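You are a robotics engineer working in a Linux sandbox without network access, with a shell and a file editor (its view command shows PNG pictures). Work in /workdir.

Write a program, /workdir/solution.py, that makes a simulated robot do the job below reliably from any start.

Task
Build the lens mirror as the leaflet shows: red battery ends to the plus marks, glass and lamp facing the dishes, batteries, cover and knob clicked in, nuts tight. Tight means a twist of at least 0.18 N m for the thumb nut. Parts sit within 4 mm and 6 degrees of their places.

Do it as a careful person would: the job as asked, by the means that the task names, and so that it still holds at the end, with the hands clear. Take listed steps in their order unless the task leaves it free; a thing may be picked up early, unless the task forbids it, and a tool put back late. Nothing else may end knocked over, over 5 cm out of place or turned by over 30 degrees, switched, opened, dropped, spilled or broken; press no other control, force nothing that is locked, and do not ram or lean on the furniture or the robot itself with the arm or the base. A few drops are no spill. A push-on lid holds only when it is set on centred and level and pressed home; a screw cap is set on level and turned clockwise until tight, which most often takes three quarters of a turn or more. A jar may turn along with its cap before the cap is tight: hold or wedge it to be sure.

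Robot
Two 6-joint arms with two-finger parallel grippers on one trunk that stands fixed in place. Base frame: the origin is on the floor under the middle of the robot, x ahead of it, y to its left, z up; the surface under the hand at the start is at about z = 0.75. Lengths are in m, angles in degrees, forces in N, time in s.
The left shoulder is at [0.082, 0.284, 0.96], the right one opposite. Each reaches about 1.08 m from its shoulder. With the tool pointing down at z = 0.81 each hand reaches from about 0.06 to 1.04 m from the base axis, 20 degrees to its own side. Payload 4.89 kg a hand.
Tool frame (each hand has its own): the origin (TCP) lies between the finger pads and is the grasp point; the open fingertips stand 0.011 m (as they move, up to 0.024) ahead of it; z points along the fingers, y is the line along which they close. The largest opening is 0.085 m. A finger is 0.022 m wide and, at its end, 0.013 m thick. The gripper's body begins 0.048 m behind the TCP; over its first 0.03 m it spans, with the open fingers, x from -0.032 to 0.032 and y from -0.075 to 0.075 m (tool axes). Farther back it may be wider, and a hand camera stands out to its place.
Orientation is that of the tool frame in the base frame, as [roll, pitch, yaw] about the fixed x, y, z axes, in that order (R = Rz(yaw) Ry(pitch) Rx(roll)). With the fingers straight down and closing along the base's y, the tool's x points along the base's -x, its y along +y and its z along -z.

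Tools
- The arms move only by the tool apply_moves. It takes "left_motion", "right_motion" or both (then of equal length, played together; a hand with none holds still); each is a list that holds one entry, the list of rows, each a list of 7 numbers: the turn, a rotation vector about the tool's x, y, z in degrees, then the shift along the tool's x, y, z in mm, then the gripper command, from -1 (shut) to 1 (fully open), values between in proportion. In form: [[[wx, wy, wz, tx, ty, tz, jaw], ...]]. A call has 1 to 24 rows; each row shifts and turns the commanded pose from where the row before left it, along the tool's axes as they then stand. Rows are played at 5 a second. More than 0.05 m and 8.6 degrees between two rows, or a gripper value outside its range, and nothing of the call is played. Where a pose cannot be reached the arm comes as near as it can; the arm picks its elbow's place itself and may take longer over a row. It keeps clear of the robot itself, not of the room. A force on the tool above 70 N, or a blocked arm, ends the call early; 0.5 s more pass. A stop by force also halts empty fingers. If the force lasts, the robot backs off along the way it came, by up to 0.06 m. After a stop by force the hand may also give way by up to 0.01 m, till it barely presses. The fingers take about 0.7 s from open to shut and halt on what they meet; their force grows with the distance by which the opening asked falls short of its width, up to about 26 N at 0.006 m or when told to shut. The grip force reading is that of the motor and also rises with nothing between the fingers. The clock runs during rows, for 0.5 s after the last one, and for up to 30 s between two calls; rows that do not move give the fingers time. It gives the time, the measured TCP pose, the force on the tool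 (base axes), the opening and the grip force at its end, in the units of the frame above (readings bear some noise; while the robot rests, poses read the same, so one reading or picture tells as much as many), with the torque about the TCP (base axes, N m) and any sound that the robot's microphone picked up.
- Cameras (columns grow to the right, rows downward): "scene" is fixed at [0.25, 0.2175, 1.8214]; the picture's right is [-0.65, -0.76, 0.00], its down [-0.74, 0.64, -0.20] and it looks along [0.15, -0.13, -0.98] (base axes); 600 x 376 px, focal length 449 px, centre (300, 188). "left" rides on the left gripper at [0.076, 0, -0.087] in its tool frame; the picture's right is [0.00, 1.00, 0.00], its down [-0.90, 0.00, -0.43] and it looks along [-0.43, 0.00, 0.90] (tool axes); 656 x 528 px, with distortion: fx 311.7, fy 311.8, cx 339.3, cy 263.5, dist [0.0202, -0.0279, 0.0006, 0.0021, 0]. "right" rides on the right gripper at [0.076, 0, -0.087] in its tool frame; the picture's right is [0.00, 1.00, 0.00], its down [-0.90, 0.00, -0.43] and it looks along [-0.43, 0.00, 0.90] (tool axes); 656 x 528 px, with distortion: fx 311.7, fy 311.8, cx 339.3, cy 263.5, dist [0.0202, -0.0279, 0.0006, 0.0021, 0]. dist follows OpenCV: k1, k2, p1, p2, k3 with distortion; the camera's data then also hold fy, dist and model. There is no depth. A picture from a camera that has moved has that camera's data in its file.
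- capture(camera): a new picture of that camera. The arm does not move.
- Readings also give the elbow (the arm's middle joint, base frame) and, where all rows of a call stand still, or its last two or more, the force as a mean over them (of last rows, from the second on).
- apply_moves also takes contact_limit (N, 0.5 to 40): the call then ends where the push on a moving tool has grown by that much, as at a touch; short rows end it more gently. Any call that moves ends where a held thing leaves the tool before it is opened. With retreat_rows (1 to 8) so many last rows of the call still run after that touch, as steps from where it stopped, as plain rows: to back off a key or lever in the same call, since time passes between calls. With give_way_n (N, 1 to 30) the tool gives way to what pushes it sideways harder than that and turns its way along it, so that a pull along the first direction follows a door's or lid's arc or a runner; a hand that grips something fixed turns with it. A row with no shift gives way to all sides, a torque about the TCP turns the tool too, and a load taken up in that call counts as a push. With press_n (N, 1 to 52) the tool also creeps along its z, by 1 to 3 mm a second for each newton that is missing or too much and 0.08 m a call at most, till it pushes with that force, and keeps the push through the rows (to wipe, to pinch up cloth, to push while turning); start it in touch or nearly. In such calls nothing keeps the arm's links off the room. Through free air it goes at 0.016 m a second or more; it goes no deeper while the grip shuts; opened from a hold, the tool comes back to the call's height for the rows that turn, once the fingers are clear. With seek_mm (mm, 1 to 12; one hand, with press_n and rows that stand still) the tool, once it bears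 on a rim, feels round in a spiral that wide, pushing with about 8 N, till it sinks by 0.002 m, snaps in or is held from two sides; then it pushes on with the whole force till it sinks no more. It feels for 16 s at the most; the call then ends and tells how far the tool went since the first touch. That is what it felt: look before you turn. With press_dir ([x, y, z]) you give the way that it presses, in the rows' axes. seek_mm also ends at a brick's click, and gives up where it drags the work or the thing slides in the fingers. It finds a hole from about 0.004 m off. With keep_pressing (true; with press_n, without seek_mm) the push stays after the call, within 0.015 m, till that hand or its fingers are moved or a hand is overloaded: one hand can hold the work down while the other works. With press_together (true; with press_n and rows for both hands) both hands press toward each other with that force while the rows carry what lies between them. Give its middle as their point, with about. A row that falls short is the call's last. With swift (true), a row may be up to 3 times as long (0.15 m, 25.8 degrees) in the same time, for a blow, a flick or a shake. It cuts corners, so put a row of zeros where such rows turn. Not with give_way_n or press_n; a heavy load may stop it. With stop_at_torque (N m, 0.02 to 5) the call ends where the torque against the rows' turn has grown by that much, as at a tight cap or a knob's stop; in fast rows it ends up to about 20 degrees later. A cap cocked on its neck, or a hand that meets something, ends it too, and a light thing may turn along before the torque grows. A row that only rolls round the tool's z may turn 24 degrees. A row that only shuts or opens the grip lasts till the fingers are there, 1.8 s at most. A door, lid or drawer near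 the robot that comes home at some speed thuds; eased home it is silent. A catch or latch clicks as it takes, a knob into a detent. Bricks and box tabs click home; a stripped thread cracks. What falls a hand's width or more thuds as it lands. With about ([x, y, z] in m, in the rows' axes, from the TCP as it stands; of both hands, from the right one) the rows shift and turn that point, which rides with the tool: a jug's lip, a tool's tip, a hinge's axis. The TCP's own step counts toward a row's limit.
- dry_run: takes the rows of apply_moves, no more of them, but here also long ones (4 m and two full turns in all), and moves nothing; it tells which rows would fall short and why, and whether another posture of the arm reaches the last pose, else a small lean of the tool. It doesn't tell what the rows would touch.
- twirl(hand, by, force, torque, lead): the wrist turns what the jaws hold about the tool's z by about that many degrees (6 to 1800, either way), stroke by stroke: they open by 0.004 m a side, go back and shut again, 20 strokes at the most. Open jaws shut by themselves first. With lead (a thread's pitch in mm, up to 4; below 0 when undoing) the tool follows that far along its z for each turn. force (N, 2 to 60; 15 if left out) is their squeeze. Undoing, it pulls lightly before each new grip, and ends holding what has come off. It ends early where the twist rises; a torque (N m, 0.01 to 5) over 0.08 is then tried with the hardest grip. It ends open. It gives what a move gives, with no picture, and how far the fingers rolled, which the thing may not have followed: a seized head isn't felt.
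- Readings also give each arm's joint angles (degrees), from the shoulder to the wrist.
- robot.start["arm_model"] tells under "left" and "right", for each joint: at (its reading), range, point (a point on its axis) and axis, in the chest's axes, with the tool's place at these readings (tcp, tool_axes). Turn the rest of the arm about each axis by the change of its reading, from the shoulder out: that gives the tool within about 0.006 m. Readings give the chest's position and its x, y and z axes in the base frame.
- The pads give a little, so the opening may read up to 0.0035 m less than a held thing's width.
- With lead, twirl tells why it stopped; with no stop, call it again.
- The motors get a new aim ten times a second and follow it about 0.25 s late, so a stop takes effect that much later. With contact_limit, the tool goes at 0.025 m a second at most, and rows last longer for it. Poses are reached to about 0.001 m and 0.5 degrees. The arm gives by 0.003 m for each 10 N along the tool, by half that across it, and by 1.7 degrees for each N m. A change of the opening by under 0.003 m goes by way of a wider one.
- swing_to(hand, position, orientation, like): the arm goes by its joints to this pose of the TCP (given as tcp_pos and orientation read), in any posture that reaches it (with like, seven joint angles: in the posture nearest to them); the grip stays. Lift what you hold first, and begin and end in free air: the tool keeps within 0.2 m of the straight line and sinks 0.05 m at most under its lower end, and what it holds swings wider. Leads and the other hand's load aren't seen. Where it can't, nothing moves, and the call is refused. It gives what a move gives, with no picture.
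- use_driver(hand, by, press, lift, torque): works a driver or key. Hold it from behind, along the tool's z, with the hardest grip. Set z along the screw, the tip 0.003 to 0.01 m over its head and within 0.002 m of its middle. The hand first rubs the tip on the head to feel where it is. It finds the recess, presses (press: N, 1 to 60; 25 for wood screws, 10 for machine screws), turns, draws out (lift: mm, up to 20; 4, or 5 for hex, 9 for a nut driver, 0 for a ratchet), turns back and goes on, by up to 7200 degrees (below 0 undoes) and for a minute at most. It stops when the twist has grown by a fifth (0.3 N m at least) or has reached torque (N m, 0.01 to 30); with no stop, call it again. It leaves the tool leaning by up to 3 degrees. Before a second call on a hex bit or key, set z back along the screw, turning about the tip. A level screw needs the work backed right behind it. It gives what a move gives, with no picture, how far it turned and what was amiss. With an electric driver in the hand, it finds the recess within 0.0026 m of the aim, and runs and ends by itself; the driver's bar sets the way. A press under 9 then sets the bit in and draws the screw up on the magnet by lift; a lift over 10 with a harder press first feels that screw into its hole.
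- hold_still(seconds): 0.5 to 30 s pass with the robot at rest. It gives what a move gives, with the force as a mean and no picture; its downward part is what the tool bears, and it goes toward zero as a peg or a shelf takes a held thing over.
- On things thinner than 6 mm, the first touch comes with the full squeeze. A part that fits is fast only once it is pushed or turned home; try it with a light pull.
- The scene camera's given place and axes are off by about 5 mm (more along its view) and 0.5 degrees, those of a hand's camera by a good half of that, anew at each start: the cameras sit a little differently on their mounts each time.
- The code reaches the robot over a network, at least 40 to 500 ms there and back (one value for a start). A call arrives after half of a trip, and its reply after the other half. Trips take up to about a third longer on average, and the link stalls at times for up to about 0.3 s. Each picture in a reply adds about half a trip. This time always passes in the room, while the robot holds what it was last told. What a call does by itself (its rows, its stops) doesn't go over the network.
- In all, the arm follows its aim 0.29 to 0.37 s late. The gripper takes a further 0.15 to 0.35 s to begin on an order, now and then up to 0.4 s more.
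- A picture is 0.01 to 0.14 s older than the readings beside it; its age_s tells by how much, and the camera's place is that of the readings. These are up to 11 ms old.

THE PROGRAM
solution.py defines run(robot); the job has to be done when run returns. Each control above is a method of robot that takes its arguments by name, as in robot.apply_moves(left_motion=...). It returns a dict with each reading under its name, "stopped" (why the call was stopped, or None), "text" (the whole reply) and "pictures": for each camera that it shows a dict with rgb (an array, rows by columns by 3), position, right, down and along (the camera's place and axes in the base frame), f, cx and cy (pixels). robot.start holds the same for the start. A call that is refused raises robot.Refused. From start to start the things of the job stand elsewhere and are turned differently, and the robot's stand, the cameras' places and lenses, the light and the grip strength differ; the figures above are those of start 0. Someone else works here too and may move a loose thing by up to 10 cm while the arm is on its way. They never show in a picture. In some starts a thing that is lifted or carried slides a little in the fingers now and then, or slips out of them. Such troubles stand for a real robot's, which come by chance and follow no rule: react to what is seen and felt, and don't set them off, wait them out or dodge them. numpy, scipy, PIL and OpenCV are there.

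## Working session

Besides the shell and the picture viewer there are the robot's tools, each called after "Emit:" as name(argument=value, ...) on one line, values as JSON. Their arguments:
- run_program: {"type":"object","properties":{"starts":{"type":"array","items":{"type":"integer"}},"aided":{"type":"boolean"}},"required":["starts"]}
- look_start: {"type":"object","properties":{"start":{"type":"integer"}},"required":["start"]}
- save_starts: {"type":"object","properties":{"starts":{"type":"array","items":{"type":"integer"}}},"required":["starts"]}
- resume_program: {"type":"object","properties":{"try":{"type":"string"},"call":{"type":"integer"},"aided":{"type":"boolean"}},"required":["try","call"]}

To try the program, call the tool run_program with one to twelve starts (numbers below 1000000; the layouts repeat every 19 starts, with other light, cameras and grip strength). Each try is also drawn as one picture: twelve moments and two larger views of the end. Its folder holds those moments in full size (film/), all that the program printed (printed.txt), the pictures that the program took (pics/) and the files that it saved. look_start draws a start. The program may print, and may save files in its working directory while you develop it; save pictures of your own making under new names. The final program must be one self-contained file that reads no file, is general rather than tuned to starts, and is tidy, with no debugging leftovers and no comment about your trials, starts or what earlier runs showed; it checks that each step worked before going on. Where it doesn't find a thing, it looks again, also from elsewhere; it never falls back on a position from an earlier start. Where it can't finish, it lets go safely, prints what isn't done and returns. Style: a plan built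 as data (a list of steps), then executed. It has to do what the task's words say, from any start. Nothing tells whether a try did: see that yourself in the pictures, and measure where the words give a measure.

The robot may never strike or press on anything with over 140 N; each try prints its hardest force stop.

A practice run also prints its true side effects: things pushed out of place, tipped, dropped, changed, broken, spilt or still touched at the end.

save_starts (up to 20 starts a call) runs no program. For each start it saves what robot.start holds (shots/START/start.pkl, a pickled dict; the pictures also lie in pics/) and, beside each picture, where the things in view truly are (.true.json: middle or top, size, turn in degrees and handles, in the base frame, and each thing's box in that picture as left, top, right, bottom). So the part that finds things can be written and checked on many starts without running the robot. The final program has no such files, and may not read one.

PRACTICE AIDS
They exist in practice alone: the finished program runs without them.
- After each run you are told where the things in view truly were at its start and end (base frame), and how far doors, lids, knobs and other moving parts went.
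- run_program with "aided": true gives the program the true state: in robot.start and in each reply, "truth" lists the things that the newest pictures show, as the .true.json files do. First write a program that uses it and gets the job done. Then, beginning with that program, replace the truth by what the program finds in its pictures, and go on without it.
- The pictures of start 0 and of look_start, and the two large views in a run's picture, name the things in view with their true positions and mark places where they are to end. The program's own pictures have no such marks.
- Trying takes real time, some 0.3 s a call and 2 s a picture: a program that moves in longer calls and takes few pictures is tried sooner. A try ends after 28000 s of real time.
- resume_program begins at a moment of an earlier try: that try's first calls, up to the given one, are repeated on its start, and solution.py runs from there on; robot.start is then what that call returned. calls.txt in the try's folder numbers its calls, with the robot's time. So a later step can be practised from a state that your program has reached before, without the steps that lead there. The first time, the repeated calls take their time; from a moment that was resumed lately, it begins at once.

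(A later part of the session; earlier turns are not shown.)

View /workdir/runs/014_start11/film.png

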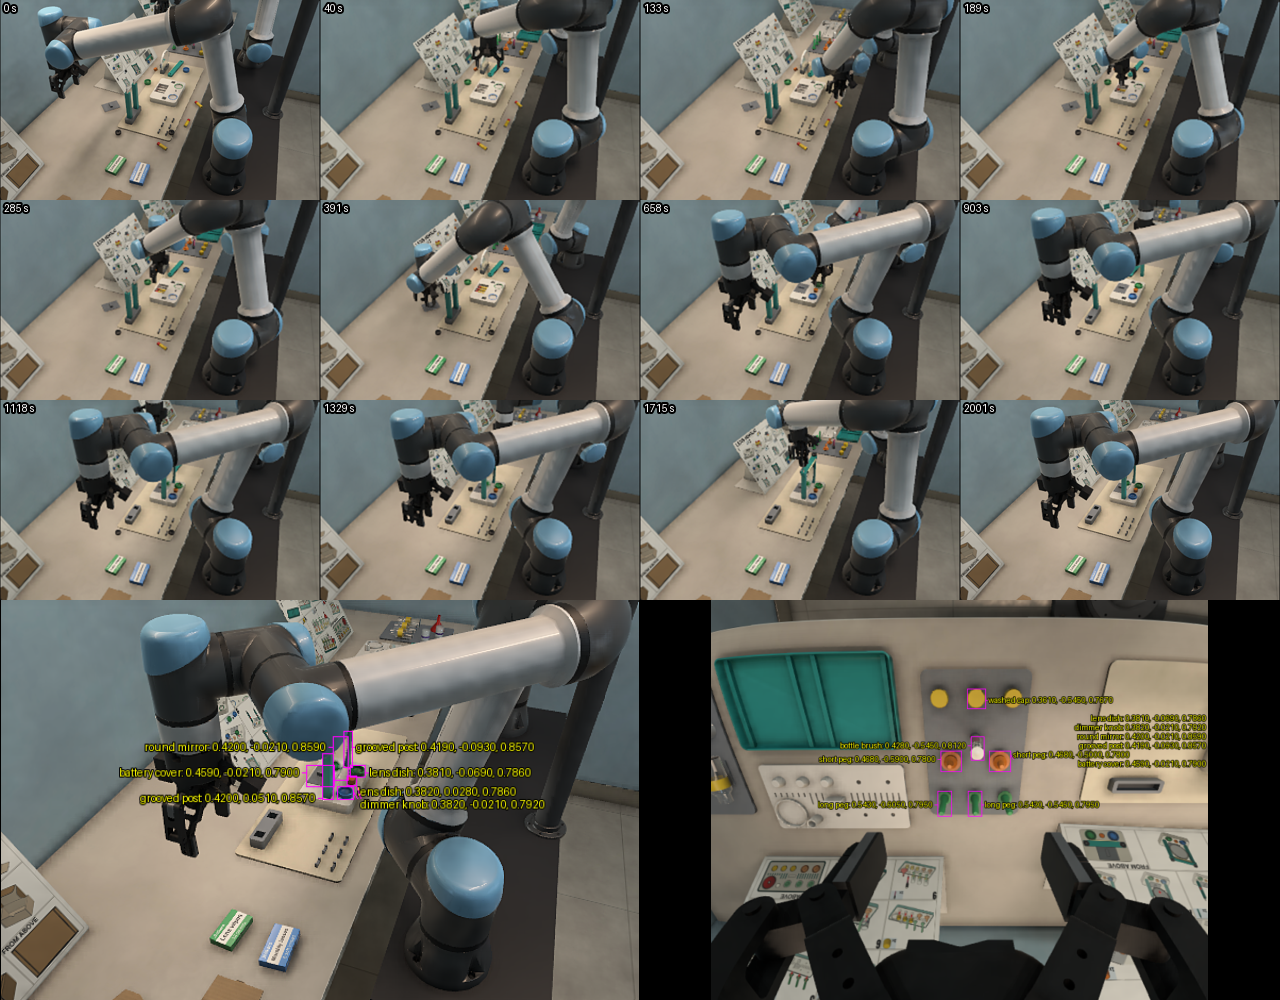

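```bash
cd /workdir; sed -n 805,960p runs/014_start11/trace.txt | grep -v "pic v" | cut -c1-250
```

```text
[603 1130]    . r apply 3  [35.6, -238.6, 36.4] [179.9, 0.5, -96.6] f [0.0, -0.8, -0.2] tz 0.01 gap 0.0423 
[604 1131]    . r apply 3  [36.0, -239.6, 37.3] [179.4, 0.2, -97.1] f [0.0, 0.2, -0.1] tz 0.01 gap 0.0423 
[605 1132]    . r apply 3  [35.4, -239.7, 37.4] [179.9, 0.1, -97.1] f [0.1, 0.1, -0.9] tz -0.01 gap 0.0423 
[606 1135]    . r apply 11 {'contact_limit': 6} [35.1, -239.6, -3.1] [179.9, 0.1, -97.1] f [-0.4, -0.6, 0.5] tz 0.0 gap 0.0423 
[607 1136]    . r apply 3  [35.1, -239.6, -3.2] [179.5, -0.1, -96.6] f [0.2, -0.2, -0.8] tz 0.01 gap 0.0423 
[608 1138]    . r apply 3  [34.9, -239.9, -2.1] [179.6, 0.4, -97.0] f [0.3, 0.8, -0.3] tz 0.0 gap 0.0423 
[609 1139]    . r apply 3  [35.9, -239.3, -2.1] [179.6, 0.4, -97.0] f [-1.0, -0.3, 0.1] tz 0.01 gap 0.0423 
[610 1141]    . r apply 3  [35.9, -239.2, -2.1] [179.8, -0.1, -97.0] f [0.3, 1.0, -0.5] tz 0.01 gap 0.0423 
[611 1143]    . r apply 1  [35.9, -239.2, -2.1] [179.8, -0.1, -97.0] f [-0.5, -0.1, 0.9] tz 0.0 gap 0.0296 
[612 1145]    . r apply 7 {'contact_limit': 12} [35.1, -238.9, 28.3] [179.9, -0.1, -97.0] f [0.6, -0.4, 0.1] tz -0.02 gap 0.0296 
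[612 1145]  LIFTED lamp bar
[614 1149]    . r apply 6  [7.5, -232.5, 83.9] [179.8, -0.2, -104.5] f [-0.2, 0.7, -0.8] tz 0.01 gap 0.0296 
[614 1149] FORCED lamp bar at 77 of 243
[615 1154]    . r apply 20  [-28.5, -15.6, 204.6] [-179.9, 0.1, 97.8] f [0.2, 0.2, 0.3] tz 0.02 gap 0.038 ['heard: thud']
[616 1155]    . r apply 3  [-28.7, -15.8, 204.5] [-180.0, 0.1, 97.9] f [0.5, 0.3, -0.3] tz 0.04 gap 0.038 
[616 1155] TROUBLE <run_path>.Trouble: forced drop
[617 1157]    . r apply 1  [-28.6, -15.8, 204.5] [-180.0, 0.1, 97.9] f [0.1, 0.1, -0.5] tz -0.02 gap 0.035 
[618 1159]    . r apply 7 {'contact_limit': 12} [-28.0, -15.7, 235.1] [-180.0, 0.1, 97.9] f [-0.3, 0.0, 0.8] tz 0.02 gap 0.035 
[618 1159] STEP lamp bar
[620 1161]    . r apply 4  [-25.4, 51.9, 215.7] [-179.9, 0.0, 89.9] f [-0.4, -0.5, 0.3] tz -0.03 gap 0.035 
[621 1162]    . r apply 1  [-25.3, 51.9, 215.8] [-179.9, 0.0, 89.9] f [-0.8, 0.9, -0.5] tz 0.01 gap 0.0853 
[624 1167]    . r apply 18  [-67.5, -15.8, 160.6] [179.9, 0.0, 179.9] f [-0.5, -0.5, 0.4] tz 0.02 gap 0.0853 
[627 1173]    . r apply 21  [-27.0, -79.7, 214.8] [180.0, 0.0, -90.0] f [1.4, 0.8, -0.6] tz 0.02 gap 0.0853 
[628 1173]   FIT nut ['v086', 'v087', 'v088'] 2 [0, 0, 0] [0, 0, 0] 0.0 [112.4,341.1,-26.6] [-0.8,1.6,0.0] moved [0.0,0.0,0.0] [-0.0,0.0,0.0] est-true [0.8, 0.5, -0.4] tilt 0 yaw -138.0
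[628 1173]   FIT nut ['v086', 'v087', 'v088'] 2 [0, 0, 0] [0, 0, 0] 0.0 [-108.7,264.7,-20.2] [-1.4,-1.5,-0.1] moved [0.0,0.0,0.0] [-0.0,0.0,0.0] est-true [0.7, 0.1, -0.0] tilt 0 yaw 94.0
[628 1173] STOCK 9 13
[628 1173]      nut [112.4,341.1,-26.6] [-0.8,1.6,0.0] est-true [0.8, 0.5, -0.4] tilt 0 yaw -138.0
[628 1173]      nut [-108.7,264.7,-20.2] [-1.4,-1.5,-0.1] est-true [0.7, 0.1, -0.0] tilt 0 yaw 94.0
[628 1173]      lamp bar [-136.3,-52.0,-24.1] [0.1,13.3,177.0] est-true [-0.1, 0.3, -0.2] tilt 167 yaw -93.0
[628 1173]  placed []
[629 1190]    . r apply 1  [-27.0, -79.7, 214.8] [180.0, 0.0, -90.0] f [0.3, 0.3, -0.4] tz 0.0 gap 0.0423 
[631 1194]    . r apply 14  [-149.2, -52.4, 41.1] [-166.6, 0.1, -92.9] f [-0.3, -0.3, 0.0] tz 0.01 gap 0.0423 
[631 1194]  GRASP right True part [-136.3,-52.0,-24.1] [0.1,13.3,177.0] hold [-2.0,0.0,21.7] [180.0,0.0,90.0] 0.042 6.9
[632 1194]   FIT lamp bar ['v089'] 2 [245] [225] 0.92 [-136.6,-51.8,-24.0] [0.1,13.5,176.9] moved [-0.3,0.1,0.1] [-0.0,-0.2,-0.1] est-true [-0.4, 0.5, -0.1] tilt 167 yaw -93.0
[633 1196]    . r apply 3  [-149.8, -51.4, 37.0] [-166.6, 0.1, -92.9] f [0.2, 0.4, -0.6] tz 0.01 gap 0.0423 
[634 1197]    . r apply 3  [-148.7, -50.9, 37.2] [-166.6, 0.1, -92.9] f [0.8, 0.3, 0.4] tz 0.01 gap 0.0423 
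[635 1198]    . r apply 3  [-148.6, -50.9, 36.0] [-166.4, -0.4, -92.9] f [0.2, -0.4, 0.1] tz 0.03 gap 0.0423 
[636 1200]    . r apply 3  [-149.6, -50.3, 36.0] [-166.4, -0.4, -93.4] f [0.2, -0.6, 0.3] tz 0.01 gap 0.0423 
[637 1203]    . r apply 11 {'contact_limit': 6} [-139.5, -51.6, -2.1] [-166.6, 0.0, -92.9] f [0.3, -0.3, -0.2] tz -0.03 gap 0.0423 
[638 1204]    . r apply 3  [-139.5, -51.7, -2.2] [-166.6, 0.0, -92.9] f [-0.1, 0.6, 0.3] tz -0.02 gap 0.0423 
[639 1206]    . r apply 1  [-139.5, -51.7, -2.7] [-166.6, 0.0, -92.9] f [0.7, 0.2, 0.0] tz 0.01 gap 0.0299 
[640 1208]    . r apply 7 {'contact_limit': 12} [-139.1, -51.2, 27.3] [-166.6, 0.0, -93.0] f [0.5, -0.2, -1.3] tz 0.03 gap 0.0299 
[640 1208]  LIFTED lamp bar
[642 1216]    . r apply 24  [-81.6, 91.3, 192.1] [-176.7, -0.2, 134.2] f [-0.8, 0.5, -0.6] tz 0.01 top 185 gap 0.0299 
[643 1219]    . r apply 11  [-6.2, -0.2, 214.8] [179.9, -0.3, 90.0] f [-0.2, -0.6, 0.1] tz -0.01 gap 0.0299 
[644 1219]   FIT lamp bar ['v090'] 1.5 [189] [158] 0.84 [-4.1,-0.8,193.1] [0.2,-0.2,0.0] moved [0.0,-0.5,0.5] [-0.1,0.0,0.1] est-true [-0.6, -0.4, -0.4] tilt 180 yaw 90.0
[644 1219]   FIT lamp bar ['v090'] 2.5 [190] [163] 0.86 [-4.1,-0.8,193.6] [0.5,-0.2,0.0] moved [0.1,-0.5,1.0] [0.2,-0.0,0.1] est-true [-0.6, -0.4, 0.0] tilt 180 yaw 90.0
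[644 1219]   HOLD [-2.0,0.5,21.4] [180.0,-0.1,89.9] frame [423.4,-20.6,783.5] [-0.0,0.0,0.0]
[645 1222]    . r apply 5  [-6.6, 1.9, 198.1] [179.9, -0.3, 90.0] f [0.4, -0.1, -0.1] tz 0.02 gap 0.0299 
[646 1223]    . r apply 3  [-5.9, 1.1, 198.8] [-179.8, 0.3, 90.0] f [-0.7, -0.5, -0.4] tz -0.01 gap 0.0299 
[647 1224]    . r apply 3  [-6.0, 0.9, 198.6] [179.9, -0.3, 90.0] f [0.1, -0.6, -1.2] tz 0.0 gap 0.0299 
[648 1226]    . r apply 3  [-5.5, 1.8, 198.4] [179.9, -0.3, 90.0] f [-0.3, -0.6, -1.3] tz -0.02 gap 0.0299 
[649 1226]   FIT lamp bar ['v091'] 1.5 [189] [161] 0.85 [-3.5,1.2,177.3] [0.3,-0.2,-0.0] moved [-0.0,-0.0,0.2] [0.2,-0.0,-0.0] est-true [-0.0, -0.4, -0.3] tilt 180 yaw 90.0
[649 1226]   FIT lamp bar ['v091'] 2.5 [190] [163] 0.86 [-3.5,1.2,177.5] [0.4,-0.2,-0.0] moved [-0.0,-0.0,0.4] [0.3,-0.0,-0.0] est-true [-0.0, -0.4, -0.1] tilt 180 yaw 90.0
[649 1226]   HOLD [-2.0,0.6,21.2] [-180.0,0.0,90.0] frame [423.4,-20.6,783.5] [-0.0,0.0,0.0]
[650 1227]    . r apply 3  [-6.2, 1.7, 199.1] [-179.8, 0.3, 89.5] f [0.3, -0.2, -0.2] tz 0.03 gap 0.0299 
[651 1229]    . r apply 3  [-6.3, 1.6, 198.0] [179.7, 0.2, 90.0] f [-0.1, 1.1, -1.0] tz 0.02 gap 0.0299 
[652 1230]    . r apply 3  [-6.1, 1.7, 197.9] [-179.8, 0.3, 90.0] f [-0.1, 0.1, -0.2] tz -0.02 gap 0.0299 
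[653 1231]    . r apply 3  [-5.5, 1.8, 198.4] [-180.0, -0.1, 90.0] f [-0.8, 0.6, 0.3] tz 0.0 gap 0.0299 
[654 1234]    . r apply 11 {'contact_limit': 2.5} [-5.0, 0.9, 190.3] [-180.0, -0.1, 90.0] f [0.1, -0.1, -1.3] tz -0.02 gap 0.0299 
[654 1234]   height 19.95
[655 1238]    . r apply 12 {'contact_limit': 4} [-5.0, 1.6, 170.3] [-180.0, 0.0, 90.0] f [-0.8, -0.9, 0.4] tz 0.0 gap 0.0299 ['stopped in row 12 (right hand): TOUCH']
[655 1238]   height -0.05
[656 1240]    . r apply 6 {'press_n': 5} [-4.7, 1.7, 170.3] [-180.0, 0.0, 90.0] f [0.1, -0.6, 4.0] tz -0.02 gap 0.0299 
[656 1240]   height -0.05
[657 1241]    . r apply 3  [-6.0, 1.1, 170.4] [179.8, 0.0, 90.0] f [0.5, 0.9, 3.9] tz 0.0 gap 0.0299 
[658 1243]    . r apply 1  [-6.0, 1.1, 170.4] [179.8, 0.0, 90.1] f [-1.0, -1.5, -0.1] tz -0.01 gap 0.0352 
[659 1246]    . r apply 7 {'contact_limit': 12} [-5.9, 0.9, 194.1] [179.7, 0.0, 90.0] f [-0.3, -0.4, 0.7] tz 0.0 gap 0.0352 
[661 1248]    . r apply 5  [-4.8, 76.1, 303.8] [-179.9, 0.2, 90.0] f [0.0, 0.3, 0.0] tz 0.02 gap 0.0352 
[662 1249]    . r apply 1  [-4.6, 75.6, 303.8] [-179.7, -0.1, 90.0] f [0.5, 0.3, 0.1] tz -0.01 gap 0.085 
[665 1254]    . r apply 18  [-81.1, 0.2, 302.5] [-179.9, 0.2, 180.0] f [-0.3, 0.4, -0.5] tz -0.01 gap 0.085 
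[666 1254]   FIT lamp bar ['v092', 'v093'] 2 [194, 219] [180, 171] 0.85 [-4.2,1.1,149.3] [-0.0,0.3,0.0] moved [-0.3,0.6,0.1] [-0.1,0.5,0.0] est-true [-0.7, 0.5, -0.2] tilt 180 yaw 90.0
[666 1254]   FIT lamp bar ['v092', 'v093'] 2 [195, 218] [179, 171] 0.85 [-4.2,1.1,149.2] [-0.0,0.3,0.0] moved [-0.3,0.6,-0.1] [-0.1,0.5,0.0] est-true [-0.7, 0.5, -0.4] tilt 180 yaw 90.0
[666 1254]   FIT lamp bar ['v092', 'v093'] 2 [194, 219] [179, 171] 0.85 [-4.3,1.1,149.5] [-0.0,0.3,0.0] moved [-0.4,0.6,0.2] [-0.0,0.5,0.0] est-true [-0.8, 0.5, -0.0] tilt 180 yaw 90.0
[666 1254]   FIT post ['v092', 'v093'] 0.3 [0, 41] [0, 33] 0.8 [-4.3,-71.7,-20.4] [-0.2,-0.0,179.6] moved [-0.0,-0.0,-0.0] [-0.1,-0.1,0.1] est-true [-0.8, 0.4, -0.4] tilt 0 yaw 90.0
[666 1254]   FIT post ['v092', 'v093'] 0.3 [0, 40] [0, 34] 0.85 [-4.3,-71.7,-26.4] [-0.4,-0.4,179.7] moved [-0.0,-0.0,-6.0] [0.2,0.2,0.1] est-true [-0.3, 0.0, -6.4] tilt 0 yaw 90.0
[666 1254]   FIT post ['v092', 'v093'] 0.3 [0, 40] [0, 33] 0.82 [-4.3,-71.7,-14.4] [-0.3,-0.2,179.7] moved [-0.0,-0.0,6.0] [0.0,0.0,0.1] est-true [-0.6, 0.2, 5.6] tilt 0 yaw 90.0
[666 1254]   FIT post ['v092', 'v093'] 0.3 [16, 40] [16, 32] 0.86 [-3.8,72.0,-20.5] [-0.3,-0.1,0.4] moved [-0.0,0.0,0.0] [0.4,-0.1,0.0] est-true [-0.6, -0.0, -0.5] tilt 0 yaw -90.0
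[666 1254]   FIT post ['v092', 'v093'] 0.3 [17, 37] [17, 28] 0.83 [-3.8,72.0,-26.5] [-0.3,-0.1,0.4] moved [-0.0,0.0,-6.0] [0.4,-0.1,0.0] est-true [-0.6, -0.1, -6.5] tilt 0 yaw -90.0
[666 1254]   FIT post ['v092', 'v093'] 0.3 [16, 38] [16, 30] 0.85 [-3.8,72.0,-14.5] [-0.3,-0.1,0.4] moved [-0.0,0.0,6.0] [0.4,-0.1,0.0] est-true [-0.6, -0.0, 5.5] tilt 0 yaw -90.0
[666 1254] STEP right nut
[666 1254]  placed []
[667 1261]    . l apply 1  [0.4, 582.5, 315.4] [-180.0, 0.0, 179.7] f [0.0, 0.3, -0.2] tz 0.01 gap 0.0383 
[669 1265]    . r apply 15  [-3.9, -538.8, 314.6] [179.8, -0.2, -179.9] f [0.1, -1.0, -0.6] tz 0.01 gap 0.085 
[671 1270]    . l apply 19  [114.3, 341.9, 38.4] [178.7, -1.2, -105.1] f [0.6, 0.4, 0.8] tz 0.02 gap 0.0383 
[671 1270]  GRASP left True part [112.4,341.1,-26.6] [-0.8,1.6,0.0] hold [-0.0,-0.0,20.1] [180.0,0.0,-105.0] 0.0375 4.3
[672 1270]   FIT nut ['v094'] 2 [76] [72] 0.95 [112.5,341.2,-26.5] [-0.7,1.2,0.1] moved [0.0,0.1,0.1] [0.1,-0.4,0.1] est-true [0.9, 0.6, -0.3] tilt 0 yaw -138.0
[673 1271]    . l apply 3  [114.2, 342.0, 33.4] [179.1, -0.9, -104.6] f [0.2, 0.7, 1.0] tz 0.01 gap 0.0383 
[674 1273]    . l apply 3  [113.2, 342.0, 33.5] [179.1, -0.9, -104.6] f [0.5, 0.3, -0.3] tz 0.03 gap 0.0383 
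[675 1274]    . l apply 3  [113.2, 342.0, 33.5] [179.1, -0.9, -104.6] f [-0.3, 0.4, 0.1] tz 0.0 gap 0.0383 
[676 1275]    . l apply 3  [113.2, 342.0, 33.5] [178.8, -1.0, -104.9] f [-0.8, 0.3, 0.4] tz -0.01 gap 0.0383 
[677 1278]    . l apply 11 {'contact_limit': 6} [113.5, 341.4, -6.0] [178.8, -1.1, -104.9] f [-0.2, 0.4, 0.0] tz 0.0 gap 0.0383 
[678 1280]    . l apply 3  [112.3, 341.1, -6.3] [179.2, -0.8, -104.9] f [0.0, 0.3, -0.3] tz 0.04 gap 0.0383 
[679 1281]    . l apply 3  [113.2, 341.4, -6.2] [179.4, -1.0, -104.6] f [-0.8, -0.3, 0.4] tz 0.0 gap 0.0383 
[680 1283]    . l apply 3  [113.3, 341.5, -6.2] [179.0, -1.3, -104.6] f [-0.6, 0.4, 0.4] tz 0.02 gap 0.0383 
[681 1284]    . l apply 3  [111.7, 342.0, -6.4] [179.0, -1.3, -104.6] f [0.8, 0.2, 0.0] tz -0.04 gap 0.0383 
[682 1286]    . l apply 1  [111.6, 341.9, -6.3] [179.1, -0.6, -104.6] f [-0.1, 0.4, 0.0] tz 0.03 gap 0.0259 
[683 1288]    . l apply 7 {'contact_limit': 12} [112.5, 342.1, 23.6] [179.1, -0.6, -104.6] f [0.3, 0.2, 0.3] tz 0.05 gap 0.0259 
[683 1288]  LIFTED nut
[685 1293]    . l apply 23  [1.9, -72.2, 211.6] [180.0, 0.1, -149.4] f [0.1, 0.2, -0.5] tz 0.02 top 185 gap 0.0 ['heard: thud', 'stopped in row 21 (left hand): the held thing left the tool; the commanded pose is now the measured one']
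[685 1293] TROUBLE <run_path>.Trouble: the left hand was stopped on its way (stopped in row 21 (left hand): the held thing left the tool; the commanded pose is now the measured one)
[686 1295]    . l apply 1  [2.1, -72.1, 211.5] [-180.0, 0.1, -149.5] f [0.3, -0.5, 0.5] tz 0.02 gap 0.0306 
[687 1297]    . l apply 7 {'contact_limit': 12} [1.9, -71.2, 240.7] [-180.0, 0.1, -149.5] f [0.6, 0.1, 0.0] tz 0.01 gap 0.0306 
[687 1297] STEP right nut
[689 1301]    . l apply 17  [-3.9, 581.1, 316.2] [-179.7, -0.2, 179.8] f [-0.6, -0.2, 1.3] tz 0.03 gap 0.0306 
[691 1306]    . r apply 17  [-16.7, -107.0, 160.3] [-179.9, 0.1, -119.9] f [0.4, -0.6, 0.1] tz 0.02 gap 0.085 
[694 1310]    . r apply 18  [34.5, -91.4, 162.6] [179.7, 0.1, -30.0] f [0.2, 0.6, 0.1] tz -0.02 gap 0.085 
[697 1317]    . r apply 24  [-53.8, -41.5, 213.9] [180.0, 0.1, 152.9] f [0.4, -0.1, 0.0] tz 0.02 gap 0.085 
[698 1318]    . r apply 5  [-54.9, -40.9, 215.0] [-180.0, 0.1, 150.4] f [0.9, -1.0, 0.8] tz -0.01 gap 0.085 
[699 1318]   FIT nut ['v095', 'v096', 'v097'] 2 [0, 0, 0] [0, 0, 0] 0.0 [-108.7,264.7,-20.2] [-1.4,-1.5,-0.1] moved [0.0,0.0,0.0] [-0.0,0.0,0.0] est-true [0.7, 0.1, -0.0] tilt 0 yaw 94.0
[699 1318] STOCK 2 13
[699 1318]      nut [-108.7,264.7,-20.2] [-1.4,-1.5,-0.1] est-true [0.7, 0.1, -0.0] tilt 0 yaw 94.0
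[699 1318]      nut [95.4,1.7,-20.8] [-1.0,0.1,0.0] est-true [-0.2, 0.1, -0.6] tilt 0 yaw 139.0
[699 1318]  placed []
[700 1329]    . l apply 1  [-3.9, 581.0, 316.2] [-179.8, -0.2, 179.8] f [-0.6, -0.2, 0.0] tz -0.02 gap 0.0378 
[702 1333]    . r apply 14  [-6.9, -540.6, 314.1] [179.9, -0.1, 179.9] f [0.1, 0.3, 0.3] tz -0.01 gap 0.085 
[704 1339]    . l apply 24  [99.5, 12.1, 60.9] [179.0, 0.1, 3.0] f [-0.6, 0.2, 0.2] tz -0.05 gap 0.0378 
[705 1341]    . l apply 8  [100.1, 3.9, 42.9] [178.9, 0.1, 0.6] f [0.1, 0.4, -0.3] tz 0.0 gap 0.0378 
[705 1341]  GRASP left True part [95.4,1.7,-20.8] [-1.0,0.1,0.0] hold [0.0,-0.0,20.1] [180.0,0.0,-0.0] 0.0375 8.0
[706 1341]   FIT nut ['v098'] 2 [76] [63] 0.83 [95.4,1.8,-20.7] [-0.9,0.0,0.0] moved [0.0,0.1,0.1] [0.0,-0.1,0.0] est-true [-0.2, 0.2, -0.5] tilt 0 yaw 139.0
[707 1343]    . l apply 3  [95.7, 3.2, 39.3] [179.4, -0.1, 0.0] f [1.1, 0.1, 0.6] tz 0.02 gap 0.0378 
[708 1344]    . l apply 3  [95.7, 3.2, 39.3] [179.4, -0.1, 0.0] f [0.0, 1.0, -1.0] tz 0.01 gap 0.0378 
[709 1346]    . l apply 3  [95.0, 3.2, 39.3] [178.7, 0.2, 0.0] f [-0.1, -0.2, -0.1] tz 0.03 gap 0.0378 
[710 1347]    . l apply 3  [95.5, 2.0, 39.3] [179.1, 0.0, 0.0] f [0.4, 0.0, -0.5] tz 0.01 gap 0.0378 
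[711 1350]    . l apply 11 {'contact_limit': 6} [95.5, 2.8, -0.4] [179.1, 0.0, 0.0] f [-0.1, 0.3, 0.2] tz 0.03 gap 0.0378 
[712 1351]    . l apply 3  [95.1, 1.7, -1.2] [179.1, 0.0, 0.0] f [-0.6, -0.5, 0.0] tz 0.01 gap 0.0378 
[713 1353]    . l apply 3  [94.8, 2.6, -0.1] [179.1, 0.0, 0.0] f [-0.3, -0.1, -0.5] tz -0.02 gap 0.0378 
[714 1354]    . l apply 3  [95.8, 2.6, -0.9] [179.1, 0.0, 0.0] f [-0.1, 1.0, -0.6] tz 0.02 gap 0.0378 
[715 1355]    . l apply 3  [96.0, 1.7, -0.7] [179.1, 0.0, 0.5] f [1.1, -0.5, 0.8] tz 0.0 gap 0.0378 
[716 1357]    . l apply 1  [96.0, 1.7, -0.7] [179.1, 0.0, 0.5] f [-0.6, 0.4, -0.1] tz -0.02 gap 0.0257 
[717 1359]    . l apply 7 {'contact_limit': 12} [95.4, 1.2, 30.2] [179.1, 0.0, 0.5] f [0.4, -0.2, -0.9] tz 0.0 gap 0.0257 
[717 1359]  LIFTED nut
[719 1362]    . l apply 18  [110.2, -109.0, 115.7] [179.8, 0.2, -6.8] f [1.2, -0.4, -1.7] tz -0.03 top 185 gap 0.0001 ['stopped in row 9 (left hand): the held thing left the tool; the commanded pose is now the measured one']
[719 1362] TROUBLE <run_path>.Trouble: the left hand was stopped on its way (stopped in row 9 (left hand): the held thing left the tool; the commanded pose is now the measured one)
[720 1363]    . l apply 1  [110.4, -108.9, 115.5] [179.7, 0.1, -6.7] f [0.2, 0.4, -0.1] tz 0.0 gap 0.0308 
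[721 1365]    . l apply 7 {'contact_limit': 12} [111.1, -108.4, 145.9] [179.7, 0.1, -6.7] f [0.8, 0.6, 0.3] tz 0.0 gap 0.0308 
[721 1365] STEP right nut
[723 1371]    . l apply 24  [-1.0, 551.5, 307.1] [-179.6, 0.3, 172.4] f [0.5, 0.3, -0.4] tz 0.01 gap 0.0308 
[724 1372]    . l apply 2  [-5.5, 580.4, 313.7] [-179.7, 0.3, 180.0] f [-0.4, 0.3, -0.2] tz -0.02 gap 0.0308 
[726 1376]    . r apply 16  [89.7, -143.6, 133.1] [179.8, 0.0, -120.2] f [0.4, -0.2, -0.2] tz -0.02 gap 0.085 
[729 1382]    . r apply 18  [144.3, -129.2, 135.3] [-180.0, -0.2, -29.7] f [-0.4, 0.7, -0.7] tz 0.04 gap 0.085 
```

```bash
cd /workdir; sed -n 880,1075p runs/014_start3/trace.txt | grep -v "pic v" | cut -c1-230 | awk '!/apply 3  / || /gap 0.02[45]/' | sed 's/\[\(-\?1[78][0-9.]*\), [-0-9.]*, /[/' | cut -c1-200 | tail -125
```

```text
[674 1639]    . r twirl 0 {'hand': 'right', 'by': 720, 'lead': 1.0, 'torque': 0.3} [-4.2, -76.2, 182.7] [-178.7] f [-0.3, -0.3, 0.0] tz -0.01 gap 0.0388 ['fingers rolled: 720.0', 'strokes: 6']
[675 1639]   FIT nut ['v097'] 4 [100] [70] 0.7 [-3.9,-76.2,163.2] [-0.0,0.1,-0.0] moved [-0.1,0.1,0.0] [-0.0,0.1,-0.0] est-true [-0.5, 1.2, -0.6] tilt 0 yaw 86.0
[676 1641]    . r apply 1  [-4.0, -76.1, 182.7] [-178.7] f [-0.2, -0.1, 0.3] tz -0.02 gap 0.0388 
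[679 1660]    . r twirl 0 {'hand': 'right', 'by': 720, 'lead': 1.0, 'torque': 0.3} [-3.6, -76.0, 183.1] [-169.4] f [0.9, -0.4, 0.0] tz -0.02 gap 0.0388 ['fingers rolled: 38.0', 'strokes: 2', 'stopped:
[680 1662]    . r apply 1  [-3.6, -76.0, 183.1] [-169.4] f [0.8, -0.7, -0.3] tz -0.01 gap 0.0369 
[681 1662]   FIT nut ['v098'] 4 [100] [72] 0.72 [-3.8,-76.4,163.2] [-0.1,0.1,-0.0] moved [0.2,-0.2,0.0] [-0.1,0.1,-0.0] est-true [-0.4, 1.0, -0.6] tilt 0 yaw 61.0
[682 1664]    . r apply 1  [-3.5, -76.0, 183.1] [-169.4] f [0.0, 0.2, 0.4] tz 0.04 gap 0.0369 
[687 1673]    . r apply 1  [-3.6, -76.0, 183.2] [-169.5] f [0.6, -0.6, 0.0] tz -0.03 gap 0.0254 
[688 1675]    . r apply 3  [-4.0, -75.9, 183.2] [-171.8] f [0.4, -0.7, 0.2] tz 0.26 gap 0.0254 
[689 1676]    . r apply 3  [-4.0, -75.9, 183.1] [-175.2] f [0.7, -1.3, -0.1] tz 0.22 gap 0.0254 
[694 1685]    . r apply 3  [-4.2, -76.0, 182.9] [169.9] f [-1.2, 0.3, 0.5] tz 0.16 gap 0.0256 
[695 1686]    . r apply 3  [-3.4, -75.9, 183.3] [166.6] f [-0.7, -2.3, 0.1] tz 0.09 gap 0.0256 
[696 1689]    . r apply 3  [-3.4, -75.9, 183.6] [163.7] f [0.6, 0.1, -0.1] tz 0.13 gap 0.0252 
[697 1691]    . r apply 3  [-3.5, -75.9, 183.7] [161.0] f [0.4, 1.3, 0.1] tz 0.2 gap 0.0252 
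[698 1692]    . r apply 3  [-3.5, -75.8, 183.9] [157.9] f [0.3, -0.2, -0.9] tz 0.25 gap 0.0252 
[699 1694]    . r apply 3  [-3.9, -76.2, 184.0] [154.9] f [0.7, 0.4, 0.6] tz 0.28 gap 0.0257 
[700 1696]    . r apply 3  [-3.9, -76.1, 184.1] [152.1] f [0.5, 1.2, 0.2] tz 0.26 gap 0.0257 
[705 1705]    . r apply 3  [-4.2, -76.4, 183.5] [136.8] f [0.8, -0.8, 0.3] tz 0.17 gap 0.0255 
[706 1708]    . r apply 3  [-4.2, -76.4, 183.6] [133.7] f [0.1, 0.2, -0.5] tz 0.07 gap 0.0255 
[707 1710]    . r apply 3  [-4.2, -76.4, 183.8] [130.7] f [0.2, 0.9, -0.4] tz 0.11 gap 0.0252 
[707 1710]  WRUNG 0.263
[708 1712]    . r apply 1  [-4.2, -76.4, 183.8] [130.7] f [-0.4, 0.0, 0.0] tz -0.01 gap 0.0378 
[709 1715]    . r apply 7 {'contact_limit': 12} [-3.6, -76.7, 214.0] [130.7] f [-0.2, -1.2, 0.1] tz 0.01 gap 0.0378 
[711 1718]    . r apply 6  [-66.3, 34.4, 303.1] [149.8] f [0.3, 0.8, -0.4] tz 0.01 gap 0.0378 
[712 1720]    . r apply 1  [-66.1, 34.3, 303.1] [149.8] f [0.2, 0.1, -0.8] tz -0.05 gap 0.0853 
[715 1726]    . r apply 18  [33.0, 62.1, 303.9] [60.3] f [0.0, -0.4, -0.2] tz -0.02 gap 0.0853 
[716 1726]   FIT nut ['v099', 'v100'] 2 [45, 43] [39, 38] 0.88 [-4.1,-76.3,163.0] [0.2,0.1,0.0] moved [-0.4,0.1,-0.3] [0.2,0.1,0.0] est-true [-0.7, 0.1, -0.8] tilt 0 yaw 53.0
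[716 1726]   FIT nut ['v099', 'v100'] 2 [45, 43] [37, 39] 0.86 [-4.1,-76.7,162.3] [-0.0,0.1,-0.0] moved [-0.3,-0.3,-0.9] [-0.0,0.1,-0.0] est-true [-0.7, -0.3, -1.5] tilt 0 yaw 53.0
[716 1726]   FIT nut ['v099', 'v100'] 2 [45, 43] [39, 38] 0.88 [-4.1,-75.6,163.8] [0.5,-0.0,0.0] moved [-0.4,0.7,0.5] [0.5,-0.0,0.0] est-true [-0.7, 0.8, -0.0] tilt 0 yaw 53.0
[716 1726]   FIT post ['v099', 'v100'] 0.3 [33, 24] [26, 24] 0.88 [-3.4,-72.2,-21.0] [-0.1,0.4,179.8] moved [-0.1,-0.0,-0.0] [0.1,-0.3,-0.3] est-true [-0.6, 0.1, -1.0] tilt 0 yaw 88.0
[716 1726]   FIT post ['v099', 'v100'] 0.3 [34, 23] [24, 23] 0.82 [-3.4,-72.2,-27.0] [-0.1,0.4,179.8] moved [-0.1,-0.0,-6.0] [0.1,-0.3,-0.3] est-true [-0.6, 0.0, -7.0] tilt 0 yaw 88.0
[716 1726]   FIT post ['v099', 'v100'] 0.3 [33, 25] [29, 25] 0.93 [-3.4,-72.2,-15.0] [-0.0,0.4,179.8] moved [-0.1,-0.0,6.0] [0.1,-0.3,-0.3] est-true [-0.6, 0.1, 5.0] tilt 0 yaw 88.0
[716 1726]   FIT post ['v099', 'v100'] 0.3 [34, 23] [34, 22] 0.98 [-4.2,71.7,-21.1] [-0.2,0.5,-0.6] moved [-0.0,0.1,0.0] [0.4,-0.0,-0.4] est-true [0.1, 0.4, -1.1] tilt 0 yaw -90.0
[716 1726]   FIT post ['v099', 'v100'] 0.3 [32, 21] [32, 20] 0.98 [-4.2,71.7,-27.1] [-0.2,0.5,-0.5] moved [-0.0,0.0,-6.0] [0.4,-0.0,-0.3] est-true [0.1, 0.4, -7.1] tilt 0 yaw -90.0
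[716 1726]   FIT post ['v099', 'v100'] 0.3 [35, 24] [35, 23] 0.98 [-4.2,71.7,-15.1] [-0.2,0.6,-0.6] moved [0.0,0.1,6.0] [0.4,0.0,-0.4] est-true [0.2, 0.4, 4.9] tilt 0 yaw -90.0
[716 1726] STEP left nut
[716 1726]  placed ['right nut']
[717 1733]    . l apply 1  [43.5, 533.1, 316.5] [180.0] f [-0.5, -0.2, -0.3] tz 0.03 gap 0.0377 
[719 1739]    . r apply 18  [43.2, -588.8, 311.1] [179.7] f [-0.1, 0.1, 0.0] tz 0.0 gap 0.0853 
[721 1744]    . l apply 20  [-135.3, 185.5, 39.9] [-179.7] f [-0.3, -0.5, 0.5] tz -0.01 gap 0.0377 
[721 1744]  GRASP left True part [-135.6,185.7,-27.0] [-0.4,-1.8,0.6] hold [2.6,0.0,21.8] [180.0,-12.0,180.0] 0.0375 4.4
[722 1744]   FIT nut ['v101'] 2 [74] [53] 0.72 [-135.3,184.6,-26.7] [-0.5,-1.8,0.5] moved [0.3,-1.2,0.3] [-0.1,0.0,-0.1] est-true [0.1, -0.0, -0.5] tilt 0 yaw -159.0
[727 1755]    . l apply 12 {'contact_limit': 6} [-133.7, 184.7, -3.9] [-179.7] f [0.4, -0.5, 0.9] tz 0.01 gap 0.0377 
[732 1764]    . l apply 1  [-133.3, 184.5, -5.1] [-179.9] f [1.5, -0.1, 0.3] tz -0.03 gap 0.0254 
[733 1766]    . l apply 7 {'contact_limit': 12} [-134.2, 183.8, 24.5] [-179.9] f [-0.7, -0.9, -0.1] tz 0.02 gap 0.0254 
[733 1766]  LIFTED nut
[735 1772]    . l apply 20  [0.5, 77.7, 213.6] [164.3] f [0.1, 0.6, 0.2] tz 0.01 top 185 gap 0.0254 
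[736 1772]   FIT nut ['v102'] 1.5 [76] [58] 0.76 [-2.3,78.5,192.0] [-0.1,0.0,-15.5] moved [-0.2,0.0,-0.0] [0.1,0.3,0.0] est-true [-0.9, -0.1, -0.8] tilt 1 yaw -175.0
[736 1772]   FIT nut ['v102'] 2.5 [73] [59] 0.81 [-2.1,78.5,191.9] [-0.1,4.0,-15.5] moved [-0.1,0.0,-0.2] [1.1,4.1,0.0] est-true [-0.8, -0.1, -0.9] tilt 1 yaw -175.0
[736 1772]   HOLD [2.8,0.0,21.6] [-180.0,-11.7,180.0] frame [374.4,28.4,784.4] [0.0,0.0,-0.2]
[737 1775]    . l apply 5  [0.3, 75.9, 199.2] [163.9] f [-0.1, -1.3, -0.2] tz 0.04 gap 0.0254 
[738 1777]    . l apply 3  [0.3, 76.0, 199.2] [163.9] f [-0.8, 0.5, 0.9] tz 0.0 gap 0.0254 
[739 1779]    . l apply 3  [1.0, 75.5, 199.4] [163.8] f [-0.6, -0.2, 0.2] tz 0.01 gap 0.0254 
[740 1780]    . l apply 3  [0.9, 75.2, 198.6] [164.3] f [0.0, 0.1, 0.6] tz -0.02 gap 0.0254 
[741 1780]   FIT nut ['v103'] 1.5 [76] [53] 0.7 [-2.0,76.1,177.3] [0.2,0.3,-15.7] moved [0.0,-0.0,-0.0] [0.1,0.4,0.0] est-true [-0.6, 0.5, -0.5] tilt 1 yaw -175.0
[741 1780]   FIT nut ['v103'] 2.5 [72] [52] 0.72 [-0.8,75.8,175.3] [0.2,2.6,-15.7] moved [1.2,-0.3,-2.0] [0.7,2.6,0.0] est-true [0.5, 0.2, -2.5] tilt 1 yaw -175.0
[741 1780]   HOLD [2.6,0.0,21.7] [180.0,-11.3,180.0] frame [374.2,28.2,784.4] [0.0,0.0,-0.2]
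[742 1783]    . l apply 3  [-0.0, 76.1, 198.6] [163.7] f [0.0, 0.4, -0.6] tz -0.01 gap 0.0254 
[743 1784]    . l apply 3  [-0.5, 75.2, 198.7] [164.2] f [0.3, 0.5, -0.1] tz 0.04 gap 0.0254 
[744 1786]    . l apply 3  [-0.0, 76.0, 199.1] [164.2] f [0.1, 0.1, -0.2] tz 0.0 gap 0.0254 
[745 1788]    . l apply 3  [-0.0, 76.0, 199.1] [163.6] f [0.4, -0.8, -0.9] tz 0.01 gap 0.0254 
[746 1791]    . l apply 11 {'contact_limit': 2.5} [0.8, 75.3, 190.8] [163.7] f [-0.3, -0.7, -0.2] tz 0.0 gap 0.0254 ['stopped in row 11 (left hand): TOUCH']
[747 1793]    . l apply 6 {'press_n': 5} [1.2, 75.3, 190.7] [163.6] f [-1.1, 1.7, 5.0] tz -0.04 gap 0.0254 
[747 1793]   height -0.14
[747 1793]   height -0.14
[748 1796]    . l apply 1  [1.2, 75.3, 190.8] [163.6] f [-0.5, -0.2, -0.5] tz -0.02 gap 0.0308 
[749 1798]    . l apply 6 {'contact_limit': 12} [0.6, 75.7, 213.9] [163.6] f [-0.5, 0.5, 0.3] tz 0.01 gap 0.0308 
[750 1800]    . l apply 1  [0.6, 75.7, 213.9] [163.6] f [0.7, -1.0, 0.6] tz -0.01 gap 0.0377 
[752 1803]    . l apply 8  [-1.5, 76.2, 217.3] [165.0] f [1.0, 0.1, 0.7] tz 0.0 gap 0.0377 
[753 1803]   FIT nut ['v104'] 4 [84] [67] 0.8 [-4.0,76.0,169.1] [0.0,0.2,0.0] moved [-2.6,0.1,0.0] [0.0,0.2,0.0] est-true [-0.6, 0.4, -0.7] tilt 0 yaw -176.0
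[754 1805]    . l apply 1  [-4.0, 75.5, 217.3] [165.0] f [0.0, 0.8, -0.4] tz 0.01 gap 0.0377 
[755 1809]    . l apply 11 {'contact_limit': 6} [-4.1, 76.2, 188.3] [165.0] f [0.3, 0.6, 0.1] tz 0.01 gap 0.0377 
[758 1866]    . l twirl 0 {'hand': 'left', 'by': 720, 'lead': 1.0, 'torque': 0.3} [-3.7, 76.1, 188.2] [165.4] f [-0.5, -0.3, -0.3] tz 0.01 gap 0.0387 ['fingers rolled: 720.0', 'strokes: 6']
[759 1866]   FIT nut ['v105'] 4 [100] [79] 0.79 [-3.5,76.3,167.1] [0.2,0.2,0.0] moved [0.5,0.3,0.0] [0.2,0.2,0.0] est-true [-0.1, 0.7, -0.7] tilt 0 yaw -175.0
[760 1868]    . l apply 1  [-4.2, 76.2, 188.0] [165.4] f [-1.3, 0.0, 0.6] tz 0.0 gap 0.0387 
[765 1929]    . l twirl 0 {'hand': 'left', 'by': 720, 'lead': 1.0, 'torque': 0.3} [-3.8, 76.7, 186.1] [166.0] f [0.2, -0.1, -0.4] tz 0.01 gap 0.0384 ['fingers rolled: 720.0', 'strokes: 6']
[766 1929]   FIT nut ['v106'] 4 [101] [76] 0.75 [-3.9,76.8,165.1] [-0.0,0.1,-0.0] moved [-0.4,0.6,0.0] [-0.0,0.1,-0.0] est-true [-0.5, 1.2, -0.7] tilt 0 yaw -175.0
[767 1931]    . l apply 1  [-3.8, 76.8, 186.1] [166.0] f [-0.4, 0.1, 0.0] tz 0.03 gap 0.0384 
[770 1988]    . l twirl 0 {'hand': 'left', 'by': 720, 'lead': 1.0, 'torque': 0.3} [-3.4, 76.3, 184.2] [166.1] f [0.4, 0.3, -0.3] tz 0.01 gap 0.0391 ['fingers rolled: 720.0', 'strokes: 6']
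[771 1988]   FIT nut ['v107'] 4 [101] [74] 0.73 [-3.8,76.4,163.3] [0.0,-0.1,-0.0] moved [0.1,-0.5,0.1] [0.0,-0.1,-0.0] est-true [-0.4, 0.8, -0.5] tilt 0 yaw -175.0
[772 1990]    . l apply 1  [-4.1, 75.7, 183.9] [166.1] f [0.5, -0.2, 0.6] tz -0.01 gap 0.0385 
[774 2006]    . l twirl 0 {'hand': 'left', 'by': 720, 'lead': 1.0, 'torque': 0.3} [-3.6, 76.4, 183.1] [144.1] f [0.6, 0.6, -0.5] tz -0.01 gap 0.0385 ['fingers rolled: 7.0', 'strokes: 2', 'stopped: the
[775 2008]    . l apply 1  [-3.6, 76.4, 183.1] [144.1] f [-0.2, -0.6, 0.0] tz 0.0 gap 0.0529 
[776 2008]   FIT nut ['v108'] 4 [101] [75] 0.74 [-3.6,76.4,163.3] [0.0,0.1,0.0] moved [0.2,0.0,0.0] [0.0,0.1,0.0] est-true [-0.2, 0.8, -0.5] tilt 0 yaw 161.0
[777 2010]    . l apply 1  [-3.6, 76.4, 183.1] [144.1] f [-0.3, -0.3, -0.2] tz 0.02 gap 0.0378 
[780 2015]    . l apply 1  [-3.6, 76.4, 183.2] [144.1] f [0.5, -0.4, -0.2] tz 0.01 gap 0.0254 
[781 2017]    . l apply 3  [-3.6, 76.4, 183.2] [141.4] f [-0.7, -0.3, 0.8] tz 0.24 gap 0.0257 
[782 2018]    . l apply 3  [-3.6, 76.4, 183.2] [138.6] f [-1.0, -0.2, 0.1] tz 0.25 gap 0.0257 
[783 2020]    . l apply 3  [-3.6, 76.5, 183.2] [135.3] f [0.3, 0.0, 0.0] tz 0.18 gap 0.0257 
[788 2029]    . l apply 3  [-3.6, 76.5, 183.5] [120.5] f [-0.9, -1.2, -0.2] tz 0.1 gap 0.0256 
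[789 2031]    . l apply 3  [-3.5, 76.4, 183.8] [117.3] f [0.1, 0.0, 0.3] tz 0.02 gap 0.0256 
[790 2033]    . l apply 3  [-3.5, 76.4, 183.9] [114.5] f [0.7, -1.0, -0.2] tz 0.12 gap 0.0253 
[791 2034]    . l apply 3  [-3.5, 76.4, 183.8] [111.6] f [0.9, 0.3, 0.3] tz 0.17 gap 0.0253 
[792 2037]    . l apply 3  [-3.4, 76.5, 183.7] [108.3] f [-0.3, 0.2, -0.4] tz 0.15 gap 0.0255 
[793 2038]    . l apply 3  [-3.4, 76.6, 183.6] [105.6] f [1.0, 0.0, -0.1] tz 0.23 gap 0.0255 
[794 2040]    . l apply 3  [-3.4, 76.6, 183.5] [102.5] f [0.6, -0.4, -0.7] tz 0.2 gap 0.0255 
[795 2042]    . l apply 3  [-3.3, 76.7, 183.5] [99.4] f [1.2, 0.8, -0.2] tz 0.16 gap 0.0259 
[796 2044]    . l apply 3  [-3.3, 76.7, 183.5] [96.5] f [0.9, 0.8, -0.4] tz 0.16 gap 0.0259 
[797 2045]    . l apply 3  [-2.9, 76.6, 183.5] [93.3] f [-0.5, -0.7, -0.5] tz 0.12 gap 0.0259 
[798 2047]    . l apply 3  [-2.9, 76.6, 183.5] [90.5] f [0.1, 0.2, -0.2] tz 0.13 gap 0.0259 
[799 2049]    . l apply 3  [-3.0, 76.6, 183.5] [87.3] f [-1.3, 0.7, -0.5] tz 0.1 gap 0.0257 
[800 2050]    . l apply 3  [-3.0, 76.6, 183.5] [84.3] f [-0.4, -0.7, 0.0] tz 0.04 gap 0.0257 
[800 2050]  WRUNG 0.223
[801 2052]    . l apply 1  [-3.0, 76.6, 183.5] [84.3] f [0.4, -0.1, -0.1] tz 0.04 gap 0.0378 
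[802 2055]    . l apply 7 {'contact_limit': 12} [-3.1, 76.6, 213.7] [84.3] f [-0.7, -0.3, 0.2] tz -0.01 gap 0.0378 
[804 2059]    . l apply 9  [60.9, 40.9, 304.8] [29.5] f [0.7, 0.1, -0.8] tz -0.03 gap 0.0378 
[805 2061]    . l apply 1  [61.0, 40.9, 304.9] [29.5] f [0.3, -0.9, 0.1] tz 0.0 gap 0.0848 
[808 2068]    . l apply 22  [-68.6, 40.9, 305.8] [150.0] f [-0.7, -0.3, 1.1] tz -0.04 gap 0.0848 
[809 2068]   FIT nut ['v109', 'v110'] 2 [51, 51] [37, 43] 0.78 [-2.9,76.7,162.7] [-0.1,0.0,-0.0] moved [0.7,0.3,-0.6] [-0.1,0.0,-0.0] est-true [-0.5, 1.1, -1.1] tilt 0 yaw 155.0
[809 2068]   FIT nut ['v109', 'v110'] 2 [51, 50] [36, 40] 0.75 [-2.9,76.7,162.3] [-0.0,0.1,0.0] moved [0.7,0.2,-1.0] [-0.0,0.1,0.0] est-true [-0.5, 1.1, -1.5] tilt 0 yaw 155.0
[809 2068]   FIT nut ['v109', 'v110'] 2 [51, 51] [36, 43] 0.77 [-3.0,76.7,163.1] [-0.1,0.0,-0.0] moved [0.6,0.3,-0.2] [-0.1,0.0,-0.0] est-true [-0.6, 1.1, -0.7] tilt 0 yaw 155.0
[809 2068]   FIT post ['v109', 'v110'] 0.3 [37, 36] [35, 31] 0.9 [-3.5,-72.2,-15.0] [0.1,0.3,179.6] moved [-0.1,0.0,0.0] [-0.1,0.1,-0.1] est-true [0.5, 0.4, 5.0] tilt 0 yaw 88.0
[809 2068]   FIT post ['v109', 'v110'] 0.3 [36, 36] [34, 30] 0.89 [-3.5,-72.2,-21.0] [0.1,0.3,179.6] moved [-0.1,0.0,-6.0] [-0.1,0.1,-0.2] est-true [0.5, 0.4, -1.0] tilt 0 yaw 88.0
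[809 2068]   FIT post ['v109', 'v110'] 0.3 [42, 39] [36, 30] 0.81 [-3.5,-72.2,-9.0] [0.1,0.3,179.8] moved [-0.1,0.0,6.0] [-0.1,0.1,-0.0] est-true [0.5, 0.4, 11.0] tilt 0 yaw 88.0
[809 2068]   FIT post ['v109', 'v110'] 0.3 [35, 34] [33, 34] 0.97 [-4.2,71.8,-21.1] [-0.4,1.1,-0.9] moved [0.0,0.1,-0.0] [-0.1,0.5,-0.4] est-true [-0.0, 0.7, -1.2] tilt 0 yaw -92.0
[809 2068]   FIT post ['v109', 'v110'] 0.3 [33, 34] [31, 34] 0.97 [-4.2,71.8,-27.1] [-0.4,1.1,-0.9] moved [0.0,0.1,-6.0] [-0.1,0.5,-0.3] est-true [-0.0, 0.7, -7.1] tilt 0 yaw -92.0
[809 2068]   FIT post ['v109', 'v110'] 0.3 [36, 36] [34, 36] 0.97 [-4.2,71.8,-15.1] [-0.4,1.2,-1.0] moved [0.0,0.1,6.0] [-0.1,0.6,-0.5] est-true [0.2, 0.7, 4.8] tilt 0 yaw -92.0
[809 2068] STEP review
[811 2072]    . l apply 7  [-69.9, 43.3, 326.7] [149.5] f [-0.1, -0.1, 0.4] tz 0.02 gap 0.0848 
[814 2078]    . l apply 18  [-39.2, -72.5, 324.7] [-120.1] f [0.0, -0.2, -0.5] tz 0.01 gap 0.0848 
[815 2078]   FIT cover ['v111', 'v112'] 2 [0, 14] [0, 9] 0.36 [35.0,-0.6,-2.2] [-0.1,-0.2,-0.4] moved [-0.1,0.0,-0.0] [0.0,0.0,-0.0] est-true [-0.6, -0.2, -1.1] tilt 0 yaw 89.0
[815 2078]   FIT knob ['v111', 'v112'] 2 [22, 22] [18, 17] 0.8 [-41.6,0.3,8.3] [-0.4,-0.3,-0.0] moved [0.4,0.3,0.4] [-0.0,-0.1,-0.0] est-true [-0.2, 0.7, -0.6] tilt 0 yaw 156.0
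[815 2078]   FIT knob ['v111', 'v112'] 2 [12, 13] [11, 4] 0.6 [-40.8,-0.4,2.3] [-0.4,-0.2,-0.0] moved [1.2,-0.4,-5.5] [0.0,0.0,-0.0] est-true [0.6, -0.0, -6.6] tilt 0 yaw 156.0
[815 2078]   FIT knob ['v111', 'v112'] 2 [22, 22] [18, 12] 0.68 [-42.3,0.5,13.5] [-0.5,-0.2,-0.0] moved [-0.3,0.6,5.6] [-0.1,0.0,0.0] est-true [-0.9, 0.9, 4.6] tilt 0 yaw 156.0
[815 2078]   FIT blue dish ['v111', 'v112'] 2 [58, 48] [22, 29] 0.48 [-41.4,48.0,3.1] [0.3,0.4,-45.1] moved [0.5,0.3,0.4] [-0.2,-0.0,0.0] est-true [0.0, -0.6, 0.5] tilt 0 yaw 30.0
```

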